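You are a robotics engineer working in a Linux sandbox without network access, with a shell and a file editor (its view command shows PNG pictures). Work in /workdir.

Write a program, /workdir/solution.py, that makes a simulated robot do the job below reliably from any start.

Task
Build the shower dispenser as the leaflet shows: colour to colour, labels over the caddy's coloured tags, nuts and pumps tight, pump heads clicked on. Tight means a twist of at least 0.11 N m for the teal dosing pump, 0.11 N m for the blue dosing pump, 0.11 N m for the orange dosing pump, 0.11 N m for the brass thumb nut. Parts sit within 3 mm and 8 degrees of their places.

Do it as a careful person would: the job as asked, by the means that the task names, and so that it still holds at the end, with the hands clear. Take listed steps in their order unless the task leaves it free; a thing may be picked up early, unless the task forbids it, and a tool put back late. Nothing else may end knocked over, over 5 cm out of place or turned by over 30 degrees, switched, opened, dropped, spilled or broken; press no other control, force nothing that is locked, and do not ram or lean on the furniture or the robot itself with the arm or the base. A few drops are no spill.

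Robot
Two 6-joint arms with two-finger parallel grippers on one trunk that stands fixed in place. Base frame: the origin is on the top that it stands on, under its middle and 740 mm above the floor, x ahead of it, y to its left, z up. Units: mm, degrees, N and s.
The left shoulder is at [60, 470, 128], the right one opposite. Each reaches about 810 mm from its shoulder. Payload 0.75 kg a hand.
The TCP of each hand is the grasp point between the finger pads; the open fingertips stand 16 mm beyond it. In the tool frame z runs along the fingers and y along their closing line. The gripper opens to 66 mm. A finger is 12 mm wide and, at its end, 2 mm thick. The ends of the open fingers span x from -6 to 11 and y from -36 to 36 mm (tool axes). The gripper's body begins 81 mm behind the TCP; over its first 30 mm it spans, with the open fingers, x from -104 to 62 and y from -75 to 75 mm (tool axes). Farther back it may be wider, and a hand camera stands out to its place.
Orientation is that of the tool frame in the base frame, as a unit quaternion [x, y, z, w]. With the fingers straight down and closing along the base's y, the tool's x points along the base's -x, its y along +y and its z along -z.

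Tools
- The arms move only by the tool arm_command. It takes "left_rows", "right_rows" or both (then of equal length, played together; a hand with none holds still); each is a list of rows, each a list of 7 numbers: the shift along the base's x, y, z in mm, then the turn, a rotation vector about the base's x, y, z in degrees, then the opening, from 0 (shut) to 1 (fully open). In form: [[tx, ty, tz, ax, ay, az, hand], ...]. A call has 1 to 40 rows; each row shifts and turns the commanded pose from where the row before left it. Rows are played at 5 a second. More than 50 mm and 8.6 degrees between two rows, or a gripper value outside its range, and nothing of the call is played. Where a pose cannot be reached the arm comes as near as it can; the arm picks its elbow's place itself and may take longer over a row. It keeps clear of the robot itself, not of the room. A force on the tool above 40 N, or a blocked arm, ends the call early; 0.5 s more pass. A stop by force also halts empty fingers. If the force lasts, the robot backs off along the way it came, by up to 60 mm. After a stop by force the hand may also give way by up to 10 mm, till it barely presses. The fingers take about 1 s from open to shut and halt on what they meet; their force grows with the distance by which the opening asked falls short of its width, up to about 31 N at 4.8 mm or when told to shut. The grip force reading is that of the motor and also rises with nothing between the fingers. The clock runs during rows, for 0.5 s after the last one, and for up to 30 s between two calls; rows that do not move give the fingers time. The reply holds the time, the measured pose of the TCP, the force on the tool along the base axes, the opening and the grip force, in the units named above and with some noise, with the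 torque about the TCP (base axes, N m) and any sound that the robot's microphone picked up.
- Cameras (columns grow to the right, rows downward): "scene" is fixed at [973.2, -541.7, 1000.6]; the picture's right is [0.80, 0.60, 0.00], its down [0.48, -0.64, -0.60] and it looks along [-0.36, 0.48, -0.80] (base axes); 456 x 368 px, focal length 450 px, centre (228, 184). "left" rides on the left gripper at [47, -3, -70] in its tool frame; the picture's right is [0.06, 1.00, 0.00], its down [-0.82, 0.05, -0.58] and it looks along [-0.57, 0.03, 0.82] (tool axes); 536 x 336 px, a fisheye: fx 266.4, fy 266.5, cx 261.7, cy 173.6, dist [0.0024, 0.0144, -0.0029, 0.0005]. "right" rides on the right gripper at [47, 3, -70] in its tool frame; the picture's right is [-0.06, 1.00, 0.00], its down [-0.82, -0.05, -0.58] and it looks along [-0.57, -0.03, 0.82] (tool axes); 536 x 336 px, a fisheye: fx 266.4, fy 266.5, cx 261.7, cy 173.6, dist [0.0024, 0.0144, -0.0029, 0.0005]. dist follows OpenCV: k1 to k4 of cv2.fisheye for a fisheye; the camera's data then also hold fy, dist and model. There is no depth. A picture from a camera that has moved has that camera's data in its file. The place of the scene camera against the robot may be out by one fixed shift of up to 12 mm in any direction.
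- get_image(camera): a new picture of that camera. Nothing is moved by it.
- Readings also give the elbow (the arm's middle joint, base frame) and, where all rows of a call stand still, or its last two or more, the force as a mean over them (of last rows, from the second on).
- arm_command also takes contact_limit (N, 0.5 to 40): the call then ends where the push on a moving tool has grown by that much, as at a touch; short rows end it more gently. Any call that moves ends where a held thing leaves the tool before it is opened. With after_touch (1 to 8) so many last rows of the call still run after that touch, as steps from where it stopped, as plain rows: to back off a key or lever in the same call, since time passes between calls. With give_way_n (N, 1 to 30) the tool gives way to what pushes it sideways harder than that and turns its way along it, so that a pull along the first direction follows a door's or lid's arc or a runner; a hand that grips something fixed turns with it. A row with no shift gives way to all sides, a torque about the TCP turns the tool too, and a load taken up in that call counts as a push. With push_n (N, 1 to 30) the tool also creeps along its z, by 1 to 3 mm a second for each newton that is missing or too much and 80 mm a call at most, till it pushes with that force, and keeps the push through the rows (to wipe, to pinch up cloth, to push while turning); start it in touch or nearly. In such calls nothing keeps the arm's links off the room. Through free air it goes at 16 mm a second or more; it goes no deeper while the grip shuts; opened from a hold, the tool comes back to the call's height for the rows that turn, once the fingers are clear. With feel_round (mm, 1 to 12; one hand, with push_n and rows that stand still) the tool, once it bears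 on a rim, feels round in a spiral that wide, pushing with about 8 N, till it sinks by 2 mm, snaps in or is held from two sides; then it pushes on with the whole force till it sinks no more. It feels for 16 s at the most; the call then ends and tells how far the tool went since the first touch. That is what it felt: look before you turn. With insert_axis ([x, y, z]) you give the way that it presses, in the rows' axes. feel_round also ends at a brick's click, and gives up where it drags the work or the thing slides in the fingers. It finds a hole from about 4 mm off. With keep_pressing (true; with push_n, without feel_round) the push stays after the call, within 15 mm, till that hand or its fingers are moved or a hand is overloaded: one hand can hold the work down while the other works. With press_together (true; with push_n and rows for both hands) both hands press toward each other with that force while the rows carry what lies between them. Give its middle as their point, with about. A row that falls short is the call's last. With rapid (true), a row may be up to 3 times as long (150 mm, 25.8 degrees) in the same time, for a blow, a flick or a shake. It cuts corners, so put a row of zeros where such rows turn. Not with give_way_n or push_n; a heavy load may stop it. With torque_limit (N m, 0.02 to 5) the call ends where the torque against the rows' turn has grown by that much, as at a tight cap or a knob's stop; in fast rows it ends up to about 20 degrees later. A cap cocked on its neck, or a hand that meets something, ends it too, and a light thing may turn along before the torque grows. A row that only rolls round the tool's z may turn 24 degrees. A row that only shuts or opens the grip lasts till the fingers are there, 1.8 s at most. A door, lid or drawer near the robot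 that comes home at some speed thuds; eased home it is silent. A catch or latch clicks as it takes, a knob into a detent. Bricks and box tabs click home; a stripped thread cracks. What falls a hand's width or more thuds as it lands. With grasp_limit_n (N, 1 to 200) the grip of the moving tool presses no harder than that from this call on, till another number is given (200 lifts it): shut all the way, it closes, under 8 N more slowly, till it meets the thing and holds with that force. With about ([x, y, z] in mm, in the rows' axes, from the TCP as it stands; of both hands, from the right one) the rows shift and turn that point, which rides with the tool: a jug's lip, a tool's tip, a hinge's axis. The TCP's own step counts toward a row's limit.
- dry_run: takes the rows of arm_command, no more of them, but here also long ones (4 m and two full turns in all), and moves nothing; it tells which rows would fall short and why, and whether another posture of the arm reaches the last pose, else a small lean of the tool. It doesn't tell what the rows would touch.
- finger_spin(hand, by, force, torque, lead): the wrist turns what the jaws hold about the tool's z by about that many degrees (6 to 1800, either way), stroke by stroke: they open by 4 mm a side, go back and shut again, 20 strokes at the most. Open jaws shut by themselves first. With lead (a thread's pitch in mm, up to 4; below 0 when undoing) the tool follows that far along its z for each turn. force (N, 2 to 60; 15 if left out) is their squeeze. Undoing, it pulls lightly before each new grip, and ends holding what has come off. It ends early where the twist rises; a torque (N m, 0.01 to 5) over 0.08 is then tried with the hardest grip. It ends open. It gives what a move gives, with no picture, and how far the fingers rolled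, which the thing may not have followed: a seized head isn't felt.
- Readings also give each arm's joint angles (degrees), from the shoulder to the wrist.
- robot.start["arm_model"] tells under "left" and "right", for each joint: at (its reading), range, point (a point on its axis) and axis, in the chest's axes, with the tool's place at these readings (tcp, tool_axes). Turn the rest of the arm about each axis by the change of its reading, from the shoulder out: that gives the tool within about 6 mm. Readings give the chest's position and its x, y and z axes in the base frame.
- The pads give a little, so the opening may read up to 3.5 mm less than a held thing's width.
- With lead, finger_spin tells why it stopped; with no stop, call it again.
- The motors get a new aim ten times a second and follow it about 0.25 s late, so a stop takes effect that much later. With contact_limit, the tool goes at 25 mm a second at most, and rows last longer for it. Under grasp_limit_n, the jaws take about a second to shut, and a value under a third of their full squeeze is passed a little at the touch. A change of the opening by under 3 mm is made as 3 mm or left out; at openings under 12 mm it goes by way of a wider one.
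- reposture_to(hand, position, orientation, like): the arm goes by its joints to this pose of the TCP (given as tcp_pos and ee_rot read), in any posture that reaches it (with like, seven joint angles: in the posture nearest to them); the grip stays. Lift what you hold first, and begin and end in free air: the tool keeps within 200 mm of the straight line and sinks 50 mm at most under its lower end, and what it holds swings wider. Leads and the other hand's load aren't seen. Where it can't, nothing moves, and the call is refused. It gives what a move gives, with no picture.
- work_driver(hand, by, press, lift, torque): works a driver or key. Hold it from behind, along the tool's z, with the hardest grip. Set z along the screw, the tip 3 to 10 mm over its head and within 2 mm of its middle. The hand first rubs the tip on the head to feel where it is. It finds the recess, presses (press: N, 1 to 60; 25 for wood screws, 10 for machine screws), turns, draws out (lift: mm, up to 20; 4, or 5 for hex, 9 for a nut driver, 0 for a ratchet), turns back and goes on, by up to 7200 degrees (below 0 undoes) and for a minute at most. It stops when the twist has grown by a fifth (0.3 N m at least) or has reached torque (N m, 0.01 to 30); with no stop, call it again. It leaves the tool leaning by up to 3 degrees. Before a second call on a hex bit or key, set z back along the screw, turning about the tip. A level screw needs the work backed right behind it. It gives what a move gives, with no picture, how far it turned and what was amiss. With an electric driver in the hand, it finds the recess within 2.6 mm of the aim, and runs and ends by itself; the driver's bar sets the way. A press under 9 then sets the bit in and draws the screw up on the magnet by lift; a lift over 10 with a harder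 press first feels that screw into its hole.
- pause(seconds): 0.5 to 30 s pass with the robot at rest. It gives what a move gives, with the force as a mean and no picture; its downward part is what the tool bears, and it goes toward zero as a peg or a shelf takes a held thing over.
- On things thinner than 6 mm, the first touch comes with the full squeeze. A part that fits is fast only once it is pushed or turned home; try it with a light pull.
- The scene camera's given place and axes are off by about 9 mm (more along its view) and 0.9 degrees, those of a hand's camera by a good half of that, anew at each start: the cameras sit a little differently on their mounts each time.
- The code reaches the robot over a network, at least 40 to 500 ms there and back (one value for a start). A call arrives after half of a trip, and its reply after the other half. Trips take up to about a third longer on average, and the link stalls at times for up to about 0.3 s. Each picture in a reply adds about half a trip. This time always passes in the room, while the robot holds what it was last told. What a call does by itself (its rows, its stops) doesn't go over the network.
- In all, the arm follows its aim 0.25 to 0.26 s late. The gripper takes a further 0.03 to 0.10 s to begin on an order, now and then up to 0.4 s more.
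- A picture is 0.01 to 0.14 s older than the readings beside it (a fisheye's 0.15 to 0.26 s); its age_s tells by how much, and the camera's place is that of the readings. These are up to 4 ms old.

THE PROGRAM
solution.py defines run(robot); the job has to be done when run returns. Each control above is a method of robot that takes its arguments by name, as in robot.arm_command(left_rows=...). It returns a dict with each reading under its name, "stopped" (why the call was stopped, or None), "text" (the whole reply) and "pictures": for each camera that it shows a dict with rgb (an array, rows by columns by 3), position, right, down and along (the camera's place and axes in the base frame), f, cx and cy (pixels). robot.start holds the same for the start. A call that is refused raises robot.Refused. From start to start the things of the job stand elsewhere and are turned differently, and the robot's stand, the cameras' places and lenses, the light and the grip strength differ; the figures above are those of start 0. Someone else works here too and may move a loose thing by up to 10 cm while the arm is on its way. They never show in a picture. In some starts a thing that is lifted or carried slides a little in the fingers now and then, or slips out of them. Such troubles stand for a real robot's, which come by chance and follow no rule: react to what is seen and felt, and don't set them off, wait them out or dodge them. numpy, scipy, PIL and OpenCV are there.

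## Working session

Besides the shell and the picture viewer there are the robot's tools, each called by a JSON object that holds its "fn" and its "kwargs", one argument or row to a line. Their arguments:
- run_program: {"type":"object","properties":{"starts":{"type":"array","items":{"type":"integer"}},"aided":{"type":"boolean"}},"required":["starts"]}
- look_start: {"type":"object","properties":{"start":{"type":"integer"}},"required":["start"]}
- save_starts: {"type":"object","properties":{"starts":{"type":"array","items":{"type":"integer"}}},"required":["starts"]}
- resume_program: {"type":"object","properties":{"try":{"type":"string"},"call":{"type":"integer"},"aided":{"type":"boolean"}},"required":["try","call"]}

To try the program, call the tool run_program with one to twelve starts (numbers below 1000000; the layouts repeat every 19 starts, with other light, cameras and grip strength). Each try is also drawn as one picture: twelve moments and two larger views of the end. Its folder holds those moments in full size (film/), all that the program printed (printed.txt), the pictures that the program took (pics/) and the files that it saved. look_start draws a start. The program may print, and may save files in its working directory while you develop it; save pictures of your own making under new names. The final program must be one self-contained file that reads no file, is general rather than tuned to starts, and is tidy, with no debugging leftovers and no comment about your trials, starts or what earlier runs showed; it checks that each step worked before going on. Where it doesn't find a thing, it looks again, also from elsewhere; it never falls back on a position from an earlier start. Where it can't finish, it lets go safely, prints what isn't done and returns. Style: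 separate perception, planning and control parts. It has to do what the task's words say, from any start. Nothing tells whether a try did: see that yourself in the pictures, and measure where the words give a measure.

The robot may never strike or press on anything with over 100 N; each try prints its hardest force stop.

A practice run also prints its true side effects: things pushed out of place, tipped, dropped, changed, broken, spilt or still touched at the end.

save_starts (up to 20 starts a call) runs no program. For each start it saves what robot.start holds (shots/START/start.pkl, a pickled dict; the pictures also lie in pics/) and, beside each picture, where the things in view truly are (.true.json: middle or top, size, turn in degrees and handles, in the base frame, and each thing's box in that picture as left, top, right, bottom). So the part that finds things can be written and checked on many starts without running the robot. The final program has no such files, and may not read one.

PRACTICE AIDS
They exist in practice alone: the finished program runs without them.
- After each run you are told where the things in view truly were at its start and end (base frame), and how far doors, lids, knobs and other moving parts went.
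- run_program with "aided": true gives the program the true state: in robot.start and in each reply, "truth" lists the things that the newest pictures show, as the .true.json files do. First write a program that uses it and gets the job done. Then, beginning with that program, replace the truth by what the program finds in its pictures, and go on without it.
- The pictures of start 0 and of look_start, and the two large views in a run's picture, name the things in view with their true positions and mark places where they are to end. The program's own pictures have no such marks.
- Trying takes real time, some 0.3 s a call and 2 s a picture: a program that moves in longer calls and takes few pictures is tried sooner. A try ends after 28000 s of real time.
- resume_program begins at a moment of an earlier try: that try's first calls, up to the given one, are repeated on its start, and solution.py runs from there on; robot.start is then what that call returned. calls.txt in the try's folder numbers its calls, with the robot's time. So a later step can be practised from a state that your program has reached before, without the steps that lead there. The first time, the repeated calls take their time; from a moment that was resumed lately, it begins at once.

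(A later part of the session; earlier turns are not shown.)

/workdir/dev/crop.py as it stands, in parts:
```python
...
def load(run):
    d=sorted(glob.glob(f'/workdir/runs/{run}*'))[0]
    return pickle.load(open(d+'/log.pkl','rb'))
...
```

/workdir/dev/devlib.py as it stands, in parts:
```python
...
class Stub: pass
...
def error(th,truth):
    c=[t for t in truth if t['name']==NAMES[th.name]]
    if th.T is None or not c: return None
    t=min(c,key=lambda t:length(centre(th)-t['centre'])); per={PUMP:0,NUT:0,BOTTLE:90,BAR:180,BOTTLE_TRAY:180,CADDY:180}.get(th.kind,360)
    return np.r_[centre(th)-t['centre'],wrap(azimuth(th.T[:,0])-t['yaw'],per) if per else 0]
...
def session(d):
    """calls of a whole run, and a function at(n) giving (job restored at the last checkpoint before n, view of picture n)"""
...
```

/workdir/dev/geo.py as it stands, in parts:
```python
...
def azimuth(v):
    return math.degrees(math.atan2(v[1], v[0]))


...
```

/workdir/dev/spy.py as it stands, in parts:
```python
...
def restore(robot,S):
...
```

```bash
cd /workdir/dev && cat > t9.py <<'E'
from devlib import *
C,at=session('030_start9')
r=Stub(); r.start=C[0][2]
j=spy.restore(r,pickle.load(open('/workdir/runs/030_start9/ck_69.pkl','rb')))
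w=j.world
for t in [w.caddy,w.leaflet]+w.trays+w.parts:
    print(t.name, None if t.T is None else (t.T[:3,3].round(), round(azimuth(t.T[:,0]))), round(t.proof,2), error(t,C[0][2]['truth']))
E
python t9.py; cat eyes.py
```

```text
caddy (array([473.,  25.,  -0.]), 66) 0.43 [ 0.9 -1.8 -0.  -0.5]
leaflet (array([469., 303.,  -0.]), 75) 0.27 [285.8 202.4  -0.  -21.2]
parts tray (array([519., 362.,   1.]), 93) 0.56 [ 0.6  0.7  0.9 -0.3]
bottle tray (array([ 536., -312.,   -1.]), 97) 0.56 [ 0.6 -3.6 -1.1 -0. ]
teal bottle (array([ 600., -254.,    4.]), 97) 0.63 [ 2.  -3.7 -0.2  0.3]
blue bottle (array([ 507., -297.,    4.]), 5) 0.58 [ 0.6 -4.1 -0.   0.4]
orange bottle (array([ 435., -273.,    4.]), 97) 0.61 [ 0.1 -4.1  0.3 -0.5]
locking bar (array([ 544., -382.,   16.]), 7) 0.55 [ 0.7 -5.   0.  -0. ]
teal pump (array([616., 305.,  20.]), 91) 0.64 [ 1.6  1.  -0.   0. ]
blue pump (array([640., 507.,  16.]), 34) 0.62 [1.4 1.7 1.  0. ]
orange pump (array([702., 389.,  15.]), -14) 0.52 [3.1 0.6 0.4 0. ]
teal pump head (array([518., 295.,   4.]), 92) 0.66 [ 1.3  0.4 -0.4 -0.6]
blue pump head (array([536., 400.,   3.]), -15) 0.7 [ 1.7  0.8 -0.4  0. ]
orange pump head (array([483., 457.,   4.]), 40) 0.55 [ 1.3  1.3  0.2 -0.6]
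first nut (array([597., 325.,   4.]), 0) 0.79 [1.5 0.8 0.4 0. ]
second nut (array([594., 406.,   4.]), 17) 0.6 [ 2.1  2.1 -0.2  0. ]
from calib import *
# ======================================================================================
# Perception: finding things
# ======================================================================================

CELL = 4.0
TABLE = np.stack(np.meshgrid(np.arange(200, 800, CELL), np.arange(-720, 720, CELL), indexing="ij"), -1)


def in_the_way(view, others, point, radius):
    """Those of the placed shapes that may hide something within radius of the point, in the camera's frame."""
    back = inv(view.camera)
    ray, near = apply(back, point), []
    for shape, T in others:
        middle = apply(back @ T, shape.middle)
        if length(middle - ray * np.clip(middle @ ray / (ray @ ray), 0, 1)) < shape.radius + radius:
            near.append((shape, back @ T))
    return near


def in_plain_sight(view, points, others):
    seen = view.sees(view.pixels_of(points))
    local = apply(inv(view.camera), points)
    for shape, T in in_the_way(view, others, points.mean(0), np.ptp(points, axis=0).max()):
        seen &= ~shape.hides(inv(T)[:3, 3], apply(inv(T), local))
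    return seen


def best_views(views, point, radius, others, count):
    """The views that show most of what lies round a point, and show it largest."""
    points = point + radius * np.array([(0, 0, 0), X, -X, Y, -Y, 0.5 * Z])
    worth = [in_plain_sight(v, points, others).mean() ** 2 * v.focal[0] / (length(v.camera[:3, 3] - point) + 150)
             for v in views]
    return [views[k] for k in np.argsort(worth)[::-1][:count] if worth[k] > 0]


def search(views, shape, poses, shifts, step, others):
    """The best of the poses, each moved by each shift, with its agreement with the pictures (up to 1)."""
    total, count = np.zeros((2, len(poses), len(shifts)))
    for view in views:
        back = inv(view.camera)
        hiding = in_the_way(view, others, apply(poses[0], shape.middle), shape.radius)
        for k, T in enumerate(poses):
            t, c = match_shifts(view, shape, back @ T, shifts @ back[:3, :3].T, step, hiding)
            total[k] += t
            count[k] += c
    scores = total / (count + 0.25)
    k, j = np.unravel_index(scores.argmax(), scores.shape)
    return shifted(poses[k], shifts[j]), scores[k, j]


def level_shifts(reach, step):
    return np.array([(a, b, 0) for a in grid(reach, step) for b in grid(reach, step)])


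def turn_step(shape, step):
    return math.degrees(1.5 * step / shape.radius)


def turned(T, yaw, pivot):
    """A pose turned about the upright through a point of its own."""
    return pose(rz(yaw) @ T[:3, :3], apply(T, pivot)) @ pose(p=-pivot)


def narrow(views, shape, T, reach, turn, others):
    """Searches round a pose on the level, in ever finer steps."""
    step = max(reach / 6, 1.5)
    while True:
        poses = [turned(T, yaw, shape.middle) for yaw in grid(turn, turn_step(shape, step))]
        T, score = search(views, shape, poses, level_shifts(reach, step), step, others)
        if step <= 2.5:
            return T, score
        reach, turn, step = 1.2 * step, min(turn, turn_step(shape, step)), step / 2.5


def sightings(views, shape, T, sigma, slack, others, good=0.45):
    """Fits the shape, which is within slack of the pose T, to each picture that shows enough of it."""
    found = []
    for view in views:
        middle = apply(T, shape.middle)
        spread = np.clip(slack * view.focal[0] / length(view.camera[:3, 3] - middle), 1.5, 7)
        seen = sight(view, shape, inv(view.camera) @ T, sigma, spread, in_the_way(view, others, middle, shape.radius))
        if seen and seen.quality > good and seen.count >= 20:
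            found.append(seen)
    return found


def rest_sigma(kind, T):
    """How far a resting thing's pose may be from a guess, as a twist in its own frame."""
    if not upright(T) or kind is BAR:
        return np.r_[np.abs(T[:3, :3].T) @ (5, 5, 2), (3, 1, 3) if kind is BAR else (6, 6, 1)]
    return np.array([5, 5, 0.7, 0.3, 0.3, 6 if kind.period else 0.1])


def open_table(view, others, height):
    """Where over the table, at that height, none of the placed shapes stands in the camera's way."""
    mask, eye = np.ones(TABLE.shape[:2], np.uint8), view.camera[:3, 3]
    for corners in (apply(T, outline) for shape, T in others for outline in shape.outlines):
        if corners[:, 2].max() > height + 10:
            rays = np.c_[corners[:, :2], corners[:, 2].clip(height, eye[2] - 20)] - eye
            shadow = eye[:2] + rays[:, :2] * (height - eye[2]) / rays[:, 2:]
            cells = np.round((shadow - TABLE[0, 0]) / CELL).astype(np.int32)
            cv2.fillConvexPoly(mask, cv2.convexHull(cells[:, ::-1].copy()), 0)
    return mask


def spots(views, thing, others):
    """Places on the table that stand out in a part's colour, the most striking first."""
    points = np.dstack([TABLE, np.full(TABLE.shape[:2], thing.kind.rests[0].height + 2.0)]).astype(np.float32)
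    size, total, count = thing.kind.bulk / 6, 0.0, 0.0
    for view in views:
        local = apply(inv(view.camera), points).astype(np.float32)
        pixels = view.project(local)
        seen = view.sees(pixels).astype(np.float32)
        level = seen * sample(cv2.GaussianBlur(view.painted(thing.paint), (0, 0), 1), pixels)
        near, wide = (cv2.GaussianBlur(level, (0, 0), s) / (cv2.GaussianBlur(seen, (0, 0), s) + 0.01)
                      for s in (size, 4 * size))
        weight = seen * np.minimum(view.focal[0] / np.linalg.norm(local, axis=2), 1) ** 2
        weight *= open_table(view, others, points[0, 0, 2])
        total, count = total + weight * np.sqrt(np.maximum(near - wide, 0)), count + weight
    score = cv2.GaussianBlur((total / (count + 0.1)).astype(np.float32), (0, 0), 1)
    peaks = np.argwhere((score == cv2.dilate(score, np.ones((9, 9)))) & (score > 0.15))
    return [points[i, j].astype(float) for i, j in sorted(peaks, key=lambda p: -score[tuple(p)])]


def allot(fits):
    """Of some (proof, pose, sightings, thing) fits, those that agree best with the pictures if each thing has one
    place, and each place one thing."""
    things, places, best = list({fit[3]: None for fit in fits}), [], {}
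    for fit in sorted(fits, key=lambda fit: -fit[0]):
        _, T, _, thing = fit
        heart = apply(T, thing.kind.heart)
        places.append((thing.shape, inv(T)))
        place = next(k for k, (shape, back) in enumerate(places) if k == len(places) - 1 or shape.holds(apply(back, heart), 4))
        best.setdefault((things.index(thing), place), fit)
    proofs = np.zeros((len(things), len(places)))
    for cell, fit in best.items():
        proofs[cell] = fit[0] ** 2
    return [best[cell] for cell in zip(*linear_sum_assignment(proofs, maximize=True)) if cell in best]


def face_picture(view, T, middle, width, height, others):
    """An upright patch that faces the -y of the pose T, as a view shows it: its colours, where it is in plain sight,
    and the view's pixels to the millimetre across it."""
    points = apply(T, np.stack(np.meshgrid(grid(width / 2, 1.5), [0], grid(height / 2, 1.5)), -1)[0] + middle)
    ray = view.camera[:3, 3] - apply(T, middle)
    facing = -unit(ray) @ T[:3, 1]
    seen = np.zeros(points.shape[:2], bool)
    if facing > 0.15:
        seen = in_plain_sight(view, points.reshape(-1, 3), others).reshape(seen.shape)
    return sample(view.rgb, view.pixels_of(points)), seen, facing * view.focal[0] / length(ray)


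def print_evidence(colours, seen, resolution):
    """How strongly a face's picture shows print (above 0) or a plain surface (below 0)."""
    mask = cv2.erode(seen.astype(np.uint8), np.ones((5, 5), np.uint8)).astype(np.float32)
    if mask.mean() < 0.4:
        return 0.0
    fine, coarse = (cv2.GaussianBlur(np.log(colours + 12) * mask[..., None], (0, 0), s)
                    / (cv2.GaussianBlur(mask, (0, 0), s)[..., None] + 1e-6) for s in (1, 4))
    detail = np.percentile(np.abs(fine - coarse)[mask > 0].max(1), 70)
    return float(np.clip(3 * math.log(detail / 0.055 + 1e-6), -2, 2)) * min(1.0, resolution / 0.3)


class Eyes:
    """Takes pictures, keeps the models of arms and cameras true, and tells the world where things are."""

    def __init__(self, robot, world, arms):
        self.robot, self.world, self.arms = robot, world, arms
        self.scene = SceneModel()
        self.groups = []

    def view(self, picture, arm=None):
        view = View(picture)
        view.model = arm.model if arm else self.scene
        if arm:
            view.joints = (arm.q + joints_near(arm.side, view.given @ inv(arm.model.given_mount), arm.q)) / 2
            view.weight, view.opening = weight_torques(arm.side, view.joints), arm.width
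        else:
            view.doubt = (2.0, 0.1)
        self.place(view)
        return view

    def take(self, arm=None):
        time.sleep(0.2)
        name = arm.side if arm else "scene"
        return self.view(self.robot.get_image(camera=name)["pictures"][name], arm)

    def place(self, view):
        """Sets a view's camera by its model, and blanks out the hand's own fingers."""
        view.camera = view.model.camera(view)
        if view.model is not self.scene:
            view.fingers = finger_shape(round(view.opening, 1))
            view.blank(apply(inv(view.model.mount()), np.array(view.fingers.outlines)))

    def recalibrate(self, views):
        poses = calibrate([arm.model for arm in self.arms] + [self.scene], self.groups)
        self.groups = [(T, sigma, seen) for T, (_, sigma, seen) in zip(poses, self.groups)]
        for view in views:
            self.place(view)
        return poses

    def learn_fingers(self, views):
        """Finds where each hand's camera sits against its fingers."""
        shifts = np.array(list(itertools.product(grid(12, 2), grid(12, 2), grid(15, 3))))
        for arm in self.arms:
            found, guess = [], inv(arm.model.mount())
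            for view in (v.unblanked() for v in views if v.model is arm.model and len(found) < 4):
                scores = match_shifts(view, view.fingers, guess, shifts @ guess[:3, :3].T, 2)[0]
                start = guess @ pose(p=shifts[scores.argmax()])
                seen = sight(view, view.fingers, guess, (8, 8, 12, 0.5, 0.5, 0.8), 5, start=start)
                found += [seen] if seen and seen.quality > 0.7 else []
            self.groups.append((None, np.ones(6), found))
        self.recalibrate(views)

    def learn_arms(self, views):
        """Calibrates arms and cameras on pictures of the caddy, which stands on the table; tells whether enough of them served."""
        caddy, found = self.world.caddy, {}
        self.groups.append(None)
        for reach, view in itertools.product((45, 8), views):
            if best_views([view], caddy.heart(), 60, [], 1):
                T, _ = narrow([view], caddy.shape, caddy.T, reach, reach / 4.5, [])
                seen = sightings([view], caddy.shape, T, (8, 8, 12, 4, 4, 4), 8 if reach > 10 else 3, [], 0.55)
                if seen and seen[0].count > 80:
                    found[id(view)] = seen[0]
                    self.groups[-1] = (caddy.T, np.array([30, 30, 0.1, 0.02, 0.02, 5]), list(found.values()))
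                    caddy.T = levelled(self.recalibrate(views)[-1])
        if not found:
            self.groups.pop()
        note("arms", [sum(s.view.model is arm.model and s.misfit < 6 for s in found.values()) for arm in self.arms])  #D
        return all(sum(s.view.model is arm.model and s.misfit < 6 for s in found.values()) >= 2 for arm in self.arms)

    def learn_from_parts(self, views):
        """Carries the calibration on over the table, with the things that were found there."""
        found = [t for t in self.world.things(self.world.caddy, self.world.leaflet) if t.seen]
        self.groups += [(t.T, rest_sigma(t.kind, t.T) * (3, 3, 1, 1, 1, 1) if upright(t.T) else rest_sigma(t.kind, t.T), t.seen)
                        for t in found]
        for thing, T in zip([self.world.caddy] + found, self.recalibrate(views)[-len(found) - 1:]):
            thing.T = T

    def fit(self, thing, T, views, slack=3.0):
        """Fits a loose thing near the pose T: its pose, the sightings, and how well the pictures bear it out."""
        others, sigma = self.world.placed(thing), rest_sigma(thing.kind, T)
        views = best_views(views, apply(T, thing.kind.heart), thing.kind.bulk, others, 5)
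        guess, seen = T, []
        for width in (slack, 1.0):
            seen = sightings(views, thing.shape, T, sigma, width, others)
            T = fuse(guess, sigma, seen)
        proof = search(views[:3], thing.shape, [T], np.zeros((1, 3)), 1.5, others)[1] if seen else 0.0
        return T, seen, proof

    def leads(self, thing, views, seeds, reach):
        """The best fit of a loose thing round each promising seed, in any way that it can lie."""
        kind, others = thing.kind, self.world.placed(thing)
        step, rough, fits = min(reach / 2.6, 0.25 * kind.bulk + 2.5, 14), [], []
        for seed in seeds:
            heart = apply(self.world.resting(kind, kind.rests[0], seed, 0), kind.heart)
            near = best_views(views, heart, max(reach / 2, kind.bulk), others, 3)
            for rest in kind.rests if near else ():
                headings = np.linspace(0, rest.period, 1 + int(rest.period / turn_step(thing.shape, step)), endpoint=False)
                poses = [self.world.resting(kind, rest, seed, heading) for heading in headings]
                T, score = search(near, thing.shape, poses, level_shifts(reach, step), step, others)
                rough.append((score * rest.odds, T, near, rest))
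        rough.sort(key=lambda lead: -lead[0])
        for _, T, near, rest in (lead for lead in rough[:7] if lead[0] > 0.5 * rough[0][0]):
            T, _ = narrow(near, thing.shape, T, 1.2 * step, turn_step(thing.shape, step), others)
            T, seen, proof = self.fit(thing, T, views)
            fits.append((proof * rest.odds, T, seen))
        return fits

    def find(self, things, views, seeds=None, reach=None):
        """Searches the pictures for loose things, round the seeds or wherever their colours show. Things that are not
        found are left without a pose."""
        fits = []
        for thing in things:
            thing.T, thing.proof = None, 0.0
        for thing in things:
            starts = seeds
            if seeds is None:
                starts = spots(views, thing, self.world.placed())
                starts = [p for p in starts if not self.world.taken(p, 0.4 * thing.kind.bulk)][:7]
                if self.world.bar.seat is not None:
                    starts += [apply(self.world.bar.T, (x, y, 15)) for x in grid(120, 20) for y in (-9, 9)]
            fits += [(*fit, thing) for fit in self.leads(thing, views, starts, reach or 0.9 * thing.kind.bulk)]
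        free = [(proof, T, seen, thing) for proof, T, seen, thing in fits if proof > 0.2
                and not (thing.kind in PART_KINDS and self.world.taken(apply(T, thing.kind.heart), 0.4 * thing.kind.bulk))]
        self.fits = free  #D
        for proof, T, seen, thing in allot(free):
            thing.T, thing.seen, thing.proof = T, seen, proof

    def read_tags(self, views):
        """Turns the caddy's frame so that the tags are on its -y, and notes each colour's socket, if they show."""
        world, options = self.world, []
        for T in (world.caddy.T, world.caddy.T @ pose(rz(180))):
            levels = []
            for x in SOCKETS:
                faces = [face_picture(view, T, TAG + x * X, 34, 8, world.placed(world.caddy)) for view in views]
                colours = np.concatenate([colours[seen] for colours, seen, _ in faces])
                weights = np.concatenate([np.full(seen.sum(), resolution ** 2) for _, seen, resolution in faces])
                levels.append({c: paintness(c, colours) @ weights / (weights.sum() + 5) for c in COLOURS})
            options += [([level[c] for level, c in zip(levels, order)], T, order) for order in itertools.permutations(COLOURS)]
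        options.sort(key=lambda option: -sum(option[0]))
        levels, T, order = options[0]
        if min(levels) > 0.12 and sum(levels) - sum(options[1][0]) > 0.3:
            world.caddy.T, world.socket = T, dict(zip(order, SOCKETS))

    def label_evidence(self, bottle, T, views):
        others = self.world.placed(bottle)
        return sum(print_evidence(*face_picture(view, T, LABEL, 26, 72, others)) for view in views)

    def read_label(self, bottle, views):
        """Turns a bottle's frame so that its label is on its -y. Returns the poses of the faces that are in doubt."""
        faces = [bottle.T @ pose(rz(90 * k)) for k in range(4)]
        evidence = np.array([self.label_evidence(bottle, T, views) for T in faces])
        order = np.argsort(-evidence)
        bottle.T = faces[order[0]]
        doubtful = [faces[k] for k in order if evidence[k] > evidence[order[0]] - 1.6]
        return doubtful if len(doubtful) > 1 else []

    def refit(self, thing, shape, guess, sigma, views, reach, turn):
        """The pose of a shape that has moved by no more than reach and turn from a guess, and its proof."""
        others = self.world.placed(thing, *(self.world.fitted() if thing is self.world.caddy else ()))
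        T, _ = narrow(views, shape, guess, reach, turn, others)
        guess = guess if reach < 10 else T
        for slack in (2.5, 1.0):
            seen = sightings(views, shape, T, sigma, slack, others)
            T = fuse(guess, sigma, seen)
        self.proof = search(views, shape, [T], np.zeros((1, 3)), 1.5, others)[1] if seen else 0.0  #D
        return T, search(views, shape, [T], np.zeros((1, 3)), 1.5, others)[1] if seen else 0.0

    def check(self, thing, views, least=0.25, doubt=6.0):
        """Whether a loose thing is still where it was thought to be, and turned within about doubt of that; its pose
        is set to what these views show."""
        turn = math.degrees(8 / thing.shape.radius) if thing.kind.period or not upright(thing.T) else 0
        sigma = np.minimum(rest_sigma(thing.kind, thing.T), np.repeat((NEVER, doubt), 3))
        T, proof = self.refit(thing, thing.shape, thing.T, sigma, views, 8, turn)
        if thing.kind is PUMP and not upright(T):
            end_for_end = self.refit(thing, thing.shape, turned(thing.T, 180, PUMP.heart), sigma, views, 8, turn)
            T, proof = end_for_end if end_for_end[1] > max(1.3 * proof, 0.48) else (T, proof)
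        if proof > least:
            thing.T = T
        return proof > least

    def check_fitted(self, part, views):
        """Whether a part is still upright near its place on the caddy; its pose is set to what these views show."""
        T, proof = self.refit(part, part.shape, part.T, (3, 3, 1.5, 0.3, 0.3, 4 if part.kind.period else 0.1), views, 8, 0)
        if proof > 0.25:
            part.T = pose(rz(azimuth(T[:, 0])), T[:3, 3])
        return proof > 0.25

    def check_caddy(self, views, reaches=(8,)):
        """Follows the caddy, with all that is fitted to it, in case it has been shifted; tells whether it shows."""
        world, whole = self.world, self.world.assembly()
        fits = [self.refit(world.caddy, whole, levelled(world.caddy.T), (6, 6, 1.2, 0.2, 0.2, 3), views, reach, reach / 3)
                for reach in reaches]
        T, proof = max(fits, key=lambda fit: fit[1])
        self.proof = proof  #D
        if proof > 0.22:
            world.put_caddy(T)
        return proof > 0.22

    def anchor(self, views):
        """Sets each view's camera by the caddy in its picture, so that parts can be measured against the caddy."""
        world, whole = self.world, self.world.assembly()
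        for view in views:
            for seen in sightings([view], whole, world.caddy.T, (2, 2, 2, 0.4, 0.4, 0.4), 2.5,
                                  world.placed(world.caddy, *world.fitted())):
                view.camera = world.caddy.T @ inv(seen.fitted)

    def measure(self, part, views):
        """The pose of a part that was put on the caddy about as part.T, but may be higher, lower or askew; None if
        it is not there."""
        others, fits = self.world.placed(part), []
        shifts = np.array(list(itertools.product(grid(4.5, 1.5), grid(4.5, 1.5), np.arange(-7.5, 22, 1.5))))
        leans = [ry(4), ry(-4)] if part.kind is BAR else [rot(11 * rz(heading) @ X) for heading in range(0, 360, 45)]
        for turns, odds in (([rz(yaw) for yaw in ((0, -12, 12) if part.kind is HEAD else (0,))], 1.0), (leans, 0.85)):
            T = guess = search(views, part.shape, [part.T @ pose(R) for R in turns], shifts, 1.5, others)[0]
            sigma = (3, 3, 3, 4, 4, 8 if part.kind.period else 0.1)
            for slack in (2.5, 1.0):
                seen = sightings(views, part.shape, T, sigma, slack, others)
                T = fuse(guess, sigma, seen)
            fits += [(odds * search(views, part.shape, [T], np.zeros((1, 3)), 1.5, others)[1], T)] if seen else []
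        proof, T = max(fits + [(0.22, None)], key=lambda fit: fit[0])
        self.proof = proof  #D
        return T

    def check_load(self, arm, view, trust=1.0):
        """Whether the hand's camera sees its load. arm.grip is set to how the load lies in the fingers, unless the old
        one, with that much trust, fits as well. A tilt hardly shows, so a part that stood upright is taken to have
        kept its attitude unless it has plainly slid."""
        part, tool, bare = arm.load, inv(arm.model.mount()), view.unblanked()
        fingers, pads = [(view.fingers, tool)], pose(p=(PAD_MIDDLE, 0, 5))

        def scores(T, shifts):
            total, count = match_shifts(bare, part.shape, T, shifts, 1.5, fingers)
            return total / (count + 0.1)

        def fitted(grip, reach, swing, pitch):
            sigma = spread_about(inv(grip) @ pads, (4, 0.5, 4, 0.25, pitch, 1.5 if pitch > 1 else 0.25))
            sigma += np.diag([0, 0, 0, 0, 0, 1.5 ** 2])
            shifts = np.array([(a, 0, b) for a in grid(reach, 1.5) for b in grid(reach, 1.5)]) @ tool[:3, :3].T
            poses = [tool @ pads @ pose(ry(a)) @ inv(pads) @ grip for a in grid(swing, turn_step(part.shape, 2))]
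            rough = np.array([scores(T, shifts) for T in poses])
            k, j = np.unravel_index(rough.argmax(), rough.shape)
            start = shifted(poses[k], shifts[j])
            seen = sight(bare, part.shape, start if reach > 10 else tool @ grip, sigma, 5, fingers, start)
            if seen is None:
                return 0.0, None
            return scores(seen.fitted, np.zeros((1, 3)))[0] * min(1.0, seen.quality / 0.6), inv(tool) @ seen.fitted

        proof, grip = fitted(arm.taken.grip, 4.5, *((0, 0.25) if arm.taken.level else (9 if part.kind is BAR else 6, 6)))
        kept = (1.0 if part.kind is BAR else trust) * scores(tool @ arm.grip, np.zeros((1, 3)))[0]
        self.proof = (proof, kept)  #D
        if max(proof, kept) < 0.5:
            slid, elsewhere = fitted(arm.taken.grip, 15, 36, 6)
            self.proof += (slid,)  #D
            if 0.68 * slid > max(proof, kept, 0.18):
                proof, grip, arm.taken = slid, elsewhere, arm.taken._replace(grip=elsewhere, level=False)
                note("SLID", self.proof)  #D
        if proof > max(kept, 0.18):
            arm.grip = grip
            arm.taken = arm.taken._replace(grip=grip) if part.kind is BAR else arm.taken
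        part.T = arm.tool() @ arm.grip
        return max(proof, kept) > 0.18
```

```bash
cd /workdir/dev && grep -h "surveyed" ../runs/0[23]*/log.txt | cut -c1-140; cat things.py | sed -n 1,254p
```

```text
#45 surveyed []
#45 surveyed [('parts tray', np.float64(0.38))]
#45 surveyed []
#45 surveyed [('leaflet', np.float64(0.32))]
#45 surveyed [('teal pump', np.float64(0.38))]
#45 surveyed []
#45 surveyed []
#45 surveyed []
#45 surveyed [('leaflet', np.float64(0.39)), ('teal pump', np.float64(0.38))]
#45 surveyed []
#45 surveyed [('leaflet', np.float64(0.4))]
#45 surveyed []
#45 surveyed []
#45 surveyed [('orange bottle', np.float64(0.34)), ('orange pump head', np.float64(0.36))]
#45 surveyed []
#45 surveyed []
#45 surveyed [('leaflet', np.float64(0.37)), ('orange pump', np.float64(0.37))]
#45 surveyed [('leaflet', np.float64(0.35))]
#45 surveyed [('locking bar', np.float64(0.38))]
#45 surveyed []
#45 surveyed []
#45 surveyed []
#45 surveyed [('caddy', np.float64(0.4))]
#45 surveyed [('leaflet', 0.0)]
from shapes import *
# The caddy's frame has x along its length and the tags towards -y; labels and nozzles also face their part's -y.

COLOURS = ("teal", "blue", "orange")
SOCKETS, STUDS = (-66.7, 0.0, 66.7), (-118.9, 118.9)
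SOCKET_WIDTH, SOCKET_FLOOR, SOCKET_TOP = 55.2, 8.0, 27.3
BAR_SEAT, BAR_TOP, STUD_TOP, NECK_TOP = 110.0, 116.0, 128.0, 130.0
TUBE_LENGTH, STEM_TOP, TRAY_FLOOR = 86.2, 38.4, 4.0
TAG, LABEL = np.array([0, -SOCKET_WIDTH / 2, 17.5]), np.array([0, -24, 55.0])


def caddy_shape(_):
    s, wall = Shape(5), 3.0
    s.prism(rectangle(265.8, 78.6), 0, SOCKET_FLOOR, "grey", foot=False)
    for x in SOCKETS:
        for sign in (-1, 1):
            out = sign * (SOCKET_WIDTH - wall) / 2
            s.prism(rectangle(SOCKET_WIDTH, wall, 0, (x, out)), SOCKET_FLOOR, SOCKET_TOP, None)
            s.prism(rectangle(wall, SOCKET_WIDTH, 0, (x + out, 0)), SOCKET_FLOOR, SOCKET_TOP, None)
        for size, sign in ((SOCKET_WIDTH, 1), (SOCKET_WIDTH - 2 * wall, -1)):
            corners = rectangle(size, size, 0, (x, 0))
            for a, b in zip(corners, np.roll(corners, -1, 0)):
                face = sign * unit(np.cross(np.r_[b - a, 0], Z))
                s.edge(np.r_[a, SOCKET_TOP], np.r_[b, SOCKET_TOP], Z, face, "dark")
                s.edge(np.r_[a, SOCKET_FLOOR], np.r_[b, SOCKET_FLOOR], face, -Z, "dark")
    for x in STUDS:
        s.lathe([(5.55, SOCKET_FLOOR), (5.55, BAR_SEAT)], "metal", (x, 0), foot=False)
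        s.lathe([(2.3, BAR_SEAT), (2.3, STUD_TOP)], "metal", (x, 0), foot=False)
    return s.done()


def bottle_shape(paint):
    s = Shape(4)
    s.loft([(rectangle(44.2, 44.2, 6.7), 0), (rectangle(48, 48, 8.6), 1.9), (rectangle(48, 48, 8.6), 96),
            (rectangle(42.4, 42.4, 8.6), 100)], paint, corner=8.6)
    s.lathe([(12, 100), (12, 122)], paint, foot=False)
    s.ring(at_height(circle(8.5), 122), Z, "dark")
    return s.done()


def bar_shape(paint):
    s = Shape(5)
    s.prism(rectangle(263.5, 44), 0, 6, None)
    s.ring(at_height(rectangle(263.5, 44), 6), Z, paint)
    for x in SOCKETS:
        s.ring(at_height(circle(13.8, (x, 0), 24), 6), Z, paint, hole=True)
    for x in STUDS:
        s.ring(at_height(circle(4, (x, 0), 12), 6), Z, paint, hole=True)
    return s.done()


def nut_shape(paint):
    s = Shape(2.5)
    s.lathe([(11.4, 0), (12.8, 1.4), (12.8, 14.5), (11.3, 16)], paint)
    return s.done()


def pump_shape(paint):
    s = Shape(3)
    s.lathe([(16.2, 0), (16.2, 17.2), (14.8, 18.6)], paint)
    s.ring(at_height(circle(12.8)[::-1], 0), -Z, "dark")
    s.lathe([(5.9, 18.6), (5.9, 29.7)], "white", foot=False)
    s.lathe([(3.4, 29.7), (3.4, STEM_TOP)], "white", foot=False)
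    s.lathe([(2.15, -20.9), (6.4, -16.6), (6.4, 0)], "white", foot=False, top=False)
    s.lathe([(2.15, -TUBE_LENGTH), (2.15, -20.9)], "white", top=False)
    return s.done()


def head_shape(paint):
    s = Shape(2.5)
    s.lathe([(11.5, 0), (11.5, 16.3), (9.8, 18)], paint)
    s.prism(rectangle(7.3, 22.7, 0, (0, -20.35)), 11.2, 15.7, paint)
    return s.done()


def tray_shape(depth, rack):
    s, width, rim = Shape(10), 237.0, 4.0
    s.prism(rectangle(width, depth, 10), 0, 12.7, "grey", solid=False)
    s.prism(rectangle(width, depth), 0, TRAY_FLOOR, None)
    for sign in (-1, 1):
        s.prism(rectangle(width, rim, 0, (0, sign * (depth - rim) / 2)), 0, 13, None)
        s.prism(rectangle(rim, depth, 0, (sign * (width - rim) / 2, 0)), 0, 13, None)
        if rack:
            s.prism(rectangle(rim, 40, 0, (sign * 98, 95)), 0, 93, None)
    if rack:
        s.prism(rectangle(200, 40, 0, (0, 95)), 93, 97, "grey")
    return s.done()


def leaflet_shape(_):
    s, width, foot, top = Shape(12), 427.0, np.array([-93.0, 0.0]), np.array([57.0, 266.0])
    board = np.array([(-width / 2, *foot), (width / 2, *foot), (width / 2, *top), (-width / 2, *top)])
    face = unit(np.cross(board[1] - board[0], board[2] - board[1]))
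    for a, b, paint in zip(board, np.roll(board, -1, 0), ("grey", "grey", "white", "grey")):
        s.edge(a, b, face, unit(np.cross(b - a, face)), paint, drawn=True)
    for k in range(14):
        (y, z), back = foot + (top - foot) * k / 14, 100.0
        s.prism(rectangle(width, back - y, 0, (0, (back + y) / 2)), z, z + top[1] / 14, None)
    s.solids = s.solids[::3]
    return s.done()


PAD_MIDDLE, FINGERTIP = 2.0, np.array([3.5, 0, 16])
FINGER = np.array([
    # z, then from and to along x, then from and to along y, counted from the pad's face
    (15.4, -1.5, 8.6, 0, 1.6), (-25.6, -15.5, 16.7, 3, 20), (-45, -24, 29, 4, 33), (-81, -36, 29, 8, 50)])


@functools.lru_cache(None)
def finger_shape(opening):
    """The fingers in the tool's frame, with the edges that the hand's own camera sees against the room."""
    s = Shape(3)
    for sign in (-1, 1):
        sections = [(rectangle(x1 - x0, y1 - y0, 0, ((x0 + x1) / 2, sign * (opening + y0 + y1) / 2)), z)
                    for z, x0, x1, y0, y1 in FINGER[::-1]]
        for pair in zip(sections, sections[1:]):
            s.loft(pair, None)
        for a, b, out in (((9, 2.3, 13.8), (16.3, 19.3, -24), 1), ((7.1, 0, 15.4), (0, 0, 15.4), -1),
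                          ((-2.1, 0.15, 13.4), (-17.3, 3.74, -35.6), -1)):
            a, b = ((np.array(p) + Y * opening / 2) * (1, sign, 1) for p in (a, b))
            s.edge(a, b, -Z, out * sign * Y, "dark", drawn=True)
    return s.done()


# ======================================================================================
# The things of the job
# ======================================================================================


# A way to lie: the turn from upright, the height of the heart, the period of the outline's heading, and how likely it is.
Rest = collections.namedtuple("Rest", "turn height period odds")
# A way to take a thing: the tool's pose in its frame, its width there, the lowest place for the fingertips, and a cost.
Grip = collections.namedtuple("Grip", "G width lowest cost")
UPRIGHT, LYING, ALL_ROUND = np.eye(3), ry(-90), range(0, 360, 15)


def across(height, width, headings, lowest, cost=0, aside=0.0):
    """Grips that close across a thing's axis, with these headings of the tool and at any lean."""
    return [Grip(pose(rz(heading) @ ry(180 + lean), (0, aside, height)) @ pose(p=-PAD_MIDDLE * X), width,
                 lowest if abs(lean) <= 90 else -NEVER, cost + min(abs(lean) / 25, 3) ** 2)
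            for heading in headings for lean in range(-150, 151, 10)]


def by_the_rim(height, width, radius, cost):
    """Grips that close along a thing's axis, with the fingertips that far from it."""
    return [Grip(pose(rz(heading) @ rx(side), height * Z) @ pose(p=-FINGERTIP - radius * Z), width, -NEVER, cost)
            for heading in range(0, 360, 4) for side in (90, -90)]


class Kind:
    """What the things of one sort share. The heart is the middle of the main body and bulk its radius; period is the
    turn about z after which a part serves equally well, 0 for a round one."""

    def __init__(self, build, heart, bulk, period, rests, grips=()):
        self.build, self.heart, self.bulk, self.period = build, heart * Z, bulk, period
        self.rests, self.grips = [Rest(*rest) for rest in rests], grips


CADDY = Kind(caddy_shape, 20, 40, 180, [(UPRIGHT, 20, 180, 1)],
             [grip._replace(G=shifted(grip.G, x * X), cost=grip.cost + abs(x))
              for x in SOCKETS for grip in across(22, SOCKET_WIDTH, (0, 180), 11)])
LEAFLET = Kind(leaflet_shape, 130, 90, 360, [(UPRIGHT, 130, 360, 1)])
PARTS_TRAY = Kind(lambda _: tray_shape(266, True), 12, 90, 360, [(UPRIGHT, 12, 360, 1)])
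BOTTLE_TRAY = Kind(lambda _: tray_shape(278, False), 12, 90, 180, [(UPRIGHT, 12, 180, 1)])
BOTTLE = Kind(bottle_shape, 55, 26, 360, [(UPRIGHT, 55, 90, 1), (LYING, 24, 360, 0.9)],
              across(115, 24, ALL_ROUND, 102.5) + across(84, 48, range(0, 360, 90), 60, 8))
BAR = Kind(bar_shape, 3, 22, 180, [(UPRIGHT, 3, 180, 0.9), (UPRIGHT, 15, 180, 1)],
           across(3, 44, (0, 180), -5) + across(13, 44, (0, 180), 0, 25))
NUT = Kind(nut_shape, 8, 12, 0, [(UPRIGHT, 8, 0, 1), (LYING, 12.8, 180, 0.8)], across(10, 25.6, ALL_ROUND, 2.5))
PUMP = Kind(pump_shape, 9, 15, 0,
            [(ry(-88), 16.5, 360, 1)] + [(ry(tilt - 90), z, 360, 0.9) for tilt, z in ((14, 26), (20, 18), (-10, 17))],
            across(9.5, 32.4, ALL_ROUND, -3) + by_the_rim(9.3, 18.6, 8.5, 20) + across(-11.5, 12.8, ALL_ROUND, -NEVER, 16)
            + across(32, 9, ALL_ROUND, -NEVER, 35) + across(-40, 4.3, ALL_ROUND, -NEVER, 30)
            + across(-72, 4.3, ALL_ROUND, -NEVER, 40))
HEAD = Kind(head_shape, 9, 11, 360,
            [(UPRIGHT, 9, 360, 1), (rx(180), 9, 360, 0.8)] + [(LYING @ rz(roll), 11.5, 360, 0.8) for roll in (-14, 194)],
            across(11.5, 23, [side + off for side in (90, 270) for off in range(-30, 31, 15)], 3)
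            + across(13.5, 43.2, (0, 180), 3, 22, -10.1))
PART_KINDS = (BOTTLE, BAR, NUT, PUMP, HEAD)


class Thing:
    """A thing and where it was last seen (T). Once it is fitted: where it sits in the caddy's frame (seat), how it is
    turned there (swivel), how far it has been screwed down (turned), and whether it is tight or has clicked on (fast)."""

    def __init__(self, name, kind, paint=None):
        self.name, self.kind, self.paint, self.shape = name, kind, paint, kind.build(paint)
        self.T = self.seat = None
        self.proof, self.seen = 0.0, []
        self.label_read = self.fast = self.done = self.needs_regrasp = False
        self.swivel, self.turned, self.setbacks = 0.0, 0.0, 0

    def heart(self):
        return apply(self.T, self.kind.heart)


class World:
    def __init__(self):
        self.caddy, self.leaflet = Thing("caddy", CADDY), Thing("leaflet", LEAFLET)
        self.trays = [Thing("parts tray", PARTS_TRAY), Thing("bottle tray", BOTTLE_TRAY)]
        self.bottles = [Thing(f"{c} bottle", BOTTLE, c) for c in COLOURS]
        self.bar = Thing("locking bar", BAR, "metal")
        self.nuts = [Thing(f"{which} nut", NUT, "brass") for which in ("first", "second")]
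        self.pumps = [Thing(f"{c} pump", PUMP, c) for c in COLOURS]
        self.heads = [Thing(f"{c} pump head", HEAD, c) for c in COLOURS]
        self.parts = self.bottles + [self.bar] + self.pumps + self.heads + self.nuts
        self.socket = {}

    def things(self, *without):
        every = [self.caddy, self.leaflet] + self.trays + self.parts
        return [t for t in every if t.T is not None and t not in without]

    def placed(self, *without):
        return [(t.shape, t.T) for t in self.things(*without)]

    def fitted(self):
        return [t for t in self.parts if t.seat is not None]

    def assembly(self):
        """The shape of the caddy with all that is fitted to it."""
        whole = Shape(5)
        whole.add(self.caddy.shape, np.zeros(3))
        for part in self.fitted():
            whole.add(part.shape, part.seat)
        return whole.done()

    def built_at(self, T):
        """The placed shapes of a caddy that stands at T with the bottles and the bar on it."""
        return [(self.caddy.shape, T), (self.bar.shape, T @ pose(p=BAR_SEAT * Z))] + [
            (bottle.shape, T @ pose(p=(x, 0, SOCKET_FLOOR))) for bottle, x in zip(self.bottles, SOCKETS)]

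    def seat(self, part, seat):
        part.seat, part.T = np.array(seat, float), self.caddy.T @ pose(p=seat)

    def put_caddy(self, T):
        self.caddy.T = T
        for part in self.fitted():
            self.seat(part, part.seat)

    def floor(self, point):
        """The height of what lies under a point: the table, a tray, the caddy's base or the fitted bar."""
        surfaces = [(tray, TRAY_FLOOR) for tray in self.trays] + [(self.caddy, SOCKET_FLOOR)]
        surfaces += [(self.bar, BAR_TOP)] * bool(self.bar.seat is not None and point[2] > BAR_TOP)
        return max([0.0] + [height for t, height in surfaces if t.T is not None
                            and np.all(np.abs(apply(inv(t.T), point)[:2]) < t.shape.boxes[0, 3:5])])

    def resting(self, kind, rest, point, heading):
        """The pose of a thing that lies in this way with its heart over the point."""
        floor = self.floor(np.r_[point, 0][:3]) if kind in PART_KINDS else 0.0
        return pose(rz(heading) @ rest.turn, (point[0], point[1], floor + rest.height)) @ pose(p=-kind.heart)

    def taken(self, point, margin):
        """Whether a point lies in a part that has been found."""
        return any(t.shape.holds(apply(inv(t.T), point), margin) for t in self.parts if t.T is not None)
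```

```bash
cd /workdir/dev && cat truthlib.py; python - <<'E'
import json,glob
for i in range(19):
    f=glob.glob(f'/workdir/shots/{i}/pics/*scene*.true.json')
    T=json.load(open(f[0]))
    T=T if isinstance(T,list) else T.get('things',T)
    for t in T:
        if 'leaflet' in t['name']: print(i,{k:v for k,v in t.items() if k!='name'})
E
```

```text
import json, pickle
def start_truth(i):
    D={}
    for c in ('scene','left','right'):
        for x in json.load(open(f'/workdir/shots/{i}/pics/000_{c}.true.json'))['things']:
            D[(x['name'],tuple(x['centre']))]=x
    t=list(D.values()); names={x['name']:x for x in t}
    import numpy as np
    if 'pump parts tray' not in names:
        n=[x for x in t if 'nut' in x['name']]; c=np.mean([x['centre'] for x in n],0); y=np.radians(n[0]['yaw'])
        t.append(dict(name='pump parts tray',centre=[c[0]-75*np.sin(y),c[1]+75*np.cos(y),49],size=[240,270,97],yaw=n[0]['yaw'],tilt=0))
    if 'pump bottle tray' not in names:
        b=names['locking bar']; y=np.radians(b['yaw']-90)
        t.append(dict(name='pump bottle tray',centre=[b['centre'][0]+70*np.cos(y),b['centre'][1]+70*np.sin(y),8],size=[240,280,16],yaw=b['yaw']-90,tilt=0))
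    return t
0 {'centre': [180.0, 50.0, 133.0], 'size': [420.0, 193.0, 265.0], 'yaw': 92.0, 'tilt': 0, 'foot_top_z': [0.0, 265.0], 'box': [35, 16, 199, 194]}
1 {'centre': [160.0, 3.0, 133.0], 'size': [420.0, 193.0, 265.0], 'yaw': 91.0, 'tilt': 0, 'foot_top_z': [0.0, 265.0], 'box': [208, 34, 365, 193]}
2 {'centre': [218.0, 31.0, 133.0], 'size': [420.0, 193.0, 265.0], 'yaw': 96.0, 'tilt': 0, 'foot_top_z': [0.0, 265.0], 'box': [77, 26, 220, 191]}
3 {'centre': [181.0, 31.0, 133.0], 'size': [420.0, 193.0, 265.0], 'yaw': 84.0, 'tilt': 0, 'foot_top_z': [0.0, 265.0], 'box': [217, 54, 349, 212]}
4 {'centre': [180.0, 0.0, 133.0], 'size': [420.0, 193.0, 265.0], 'yaw': 90.0, 'tilt': 0, 'foot_top_z': [0.0, 265.0], 'box': [240, 35, 413, 204]}
5 {'centre': [204.0, 15.0, 133.0], 'size': [420.0, 193.0, 265.0], 'yaw': 89.0, 'tilt': 0, 'foot_top_z': [0.0, 265.0], 'box': [126, 58, 247, 199]}
6 {'centre': [171.0, -22.0, 133.0], 'size': [420.0, 193.0, 265.0], 'yaw': 87.0, 'tilt': 0, 'foot_top_z': [0.0, 265.0], 'box': [246, 38, 377, 203]}
7 {'centre': [209.0, 46.0, 133.0], 'size': [420.0, 193.0, 265.0], 'yaw': 94.0, 'tilt': 0, 'foot_top_z': [0.0, 265.0], 'box': [39, 24, 181, 193]}
8 {'centre': [191.0, -53.0, 133.0], 'size': [420.0, 193.0, 265.0], 'yaw': 97.0, 'tilt': 0, 'foot_top_z': [0.0, 265.0], 'box': [223, 33, 361, 187]}
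9 {'centre': [183.0, 100.0, 133.0], 'size': [420.0, 193.0, 265.0], 'yaw': 96.0, 'tilt': 0, 'foot_top_z': [0.0, 265.0], 'box': [242, 44, 386, 191]}
10 {'centre': [179.0, -7.0, 133.0], 'size': [420.0, 193.0, 265.0], 'yaw': 92.0, 'tilt': 0, 'foot_top_z': [0.0, 265.0], 'box': [216, 35, 395, 204]}
11 {'centre': [182.0, 7.0, 133.0], 'size': [420.0, 193.0, 265.0], 'yaw': 94.0, 'tilt': 0, 'foot_top_z': [0.0, 265.0], 'box': [240, 53, 387, 214]}
12 {'centre': [180.0, -50.0, 133.0], 'size': [420.0, 193.0, 265.0], 'yaw': 90.0, 'tilt': 0, 'foot_top_z': [0.0, 265.0], 'box': [60, 40, 212, 201]}
13 {'centre': [186.0, -43.0, 133.0], 'size': [420.0, 193.0, 265.0], 'yaw': 82.0, 'tilt': 0, 'foot_top_z': [0.0, 265.0], 'box': [182, 56, 331, 198]}
14 {'centre': [173.0, 0.0, 133.0], 'size': [420.0, 193.0, 265.0], 'yaw': 88.0, 'tilt': 0, 'foot_top_z': [0.0, 265.0], 'box': [36, 18, 188, 190]}
15 {'centre': [189.0, 14.0, 133.0], 'size': [420.0, 193.0, 265.0], 'yaw': 95.0, 'tilt': 0, 'foot_top_z': [0.0, 265.0], 'box': [12, 32, 163, 201]}
16 {'centre': [184.0, 52.0, 133.0], 'size': [420.0, 193.0, 265.0], 'yaw': 88.0, 'tilt': 0, 'foot_top_z': [0.0, 265.0], 'box': [258, 50, 400, 211]}
17 {'centre': [198.0, -28.0, 133.0], 'size': [420.0, 193.0, 265.0], 'yaw': 96.0, 'tilt': 0, 'foot_top_z': [0.0, 265.0], 'box': [4, 5, 174, 194]}
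18 {'centre': [182.0, -23.0, 133.0], 'size': [420.0, 193.0, 265.0], 'yaw': 90.0, 'tilt': 0, 'foot_top_z': [0.0, 265.0], 'box': [72, 73, 214, 213]}
```

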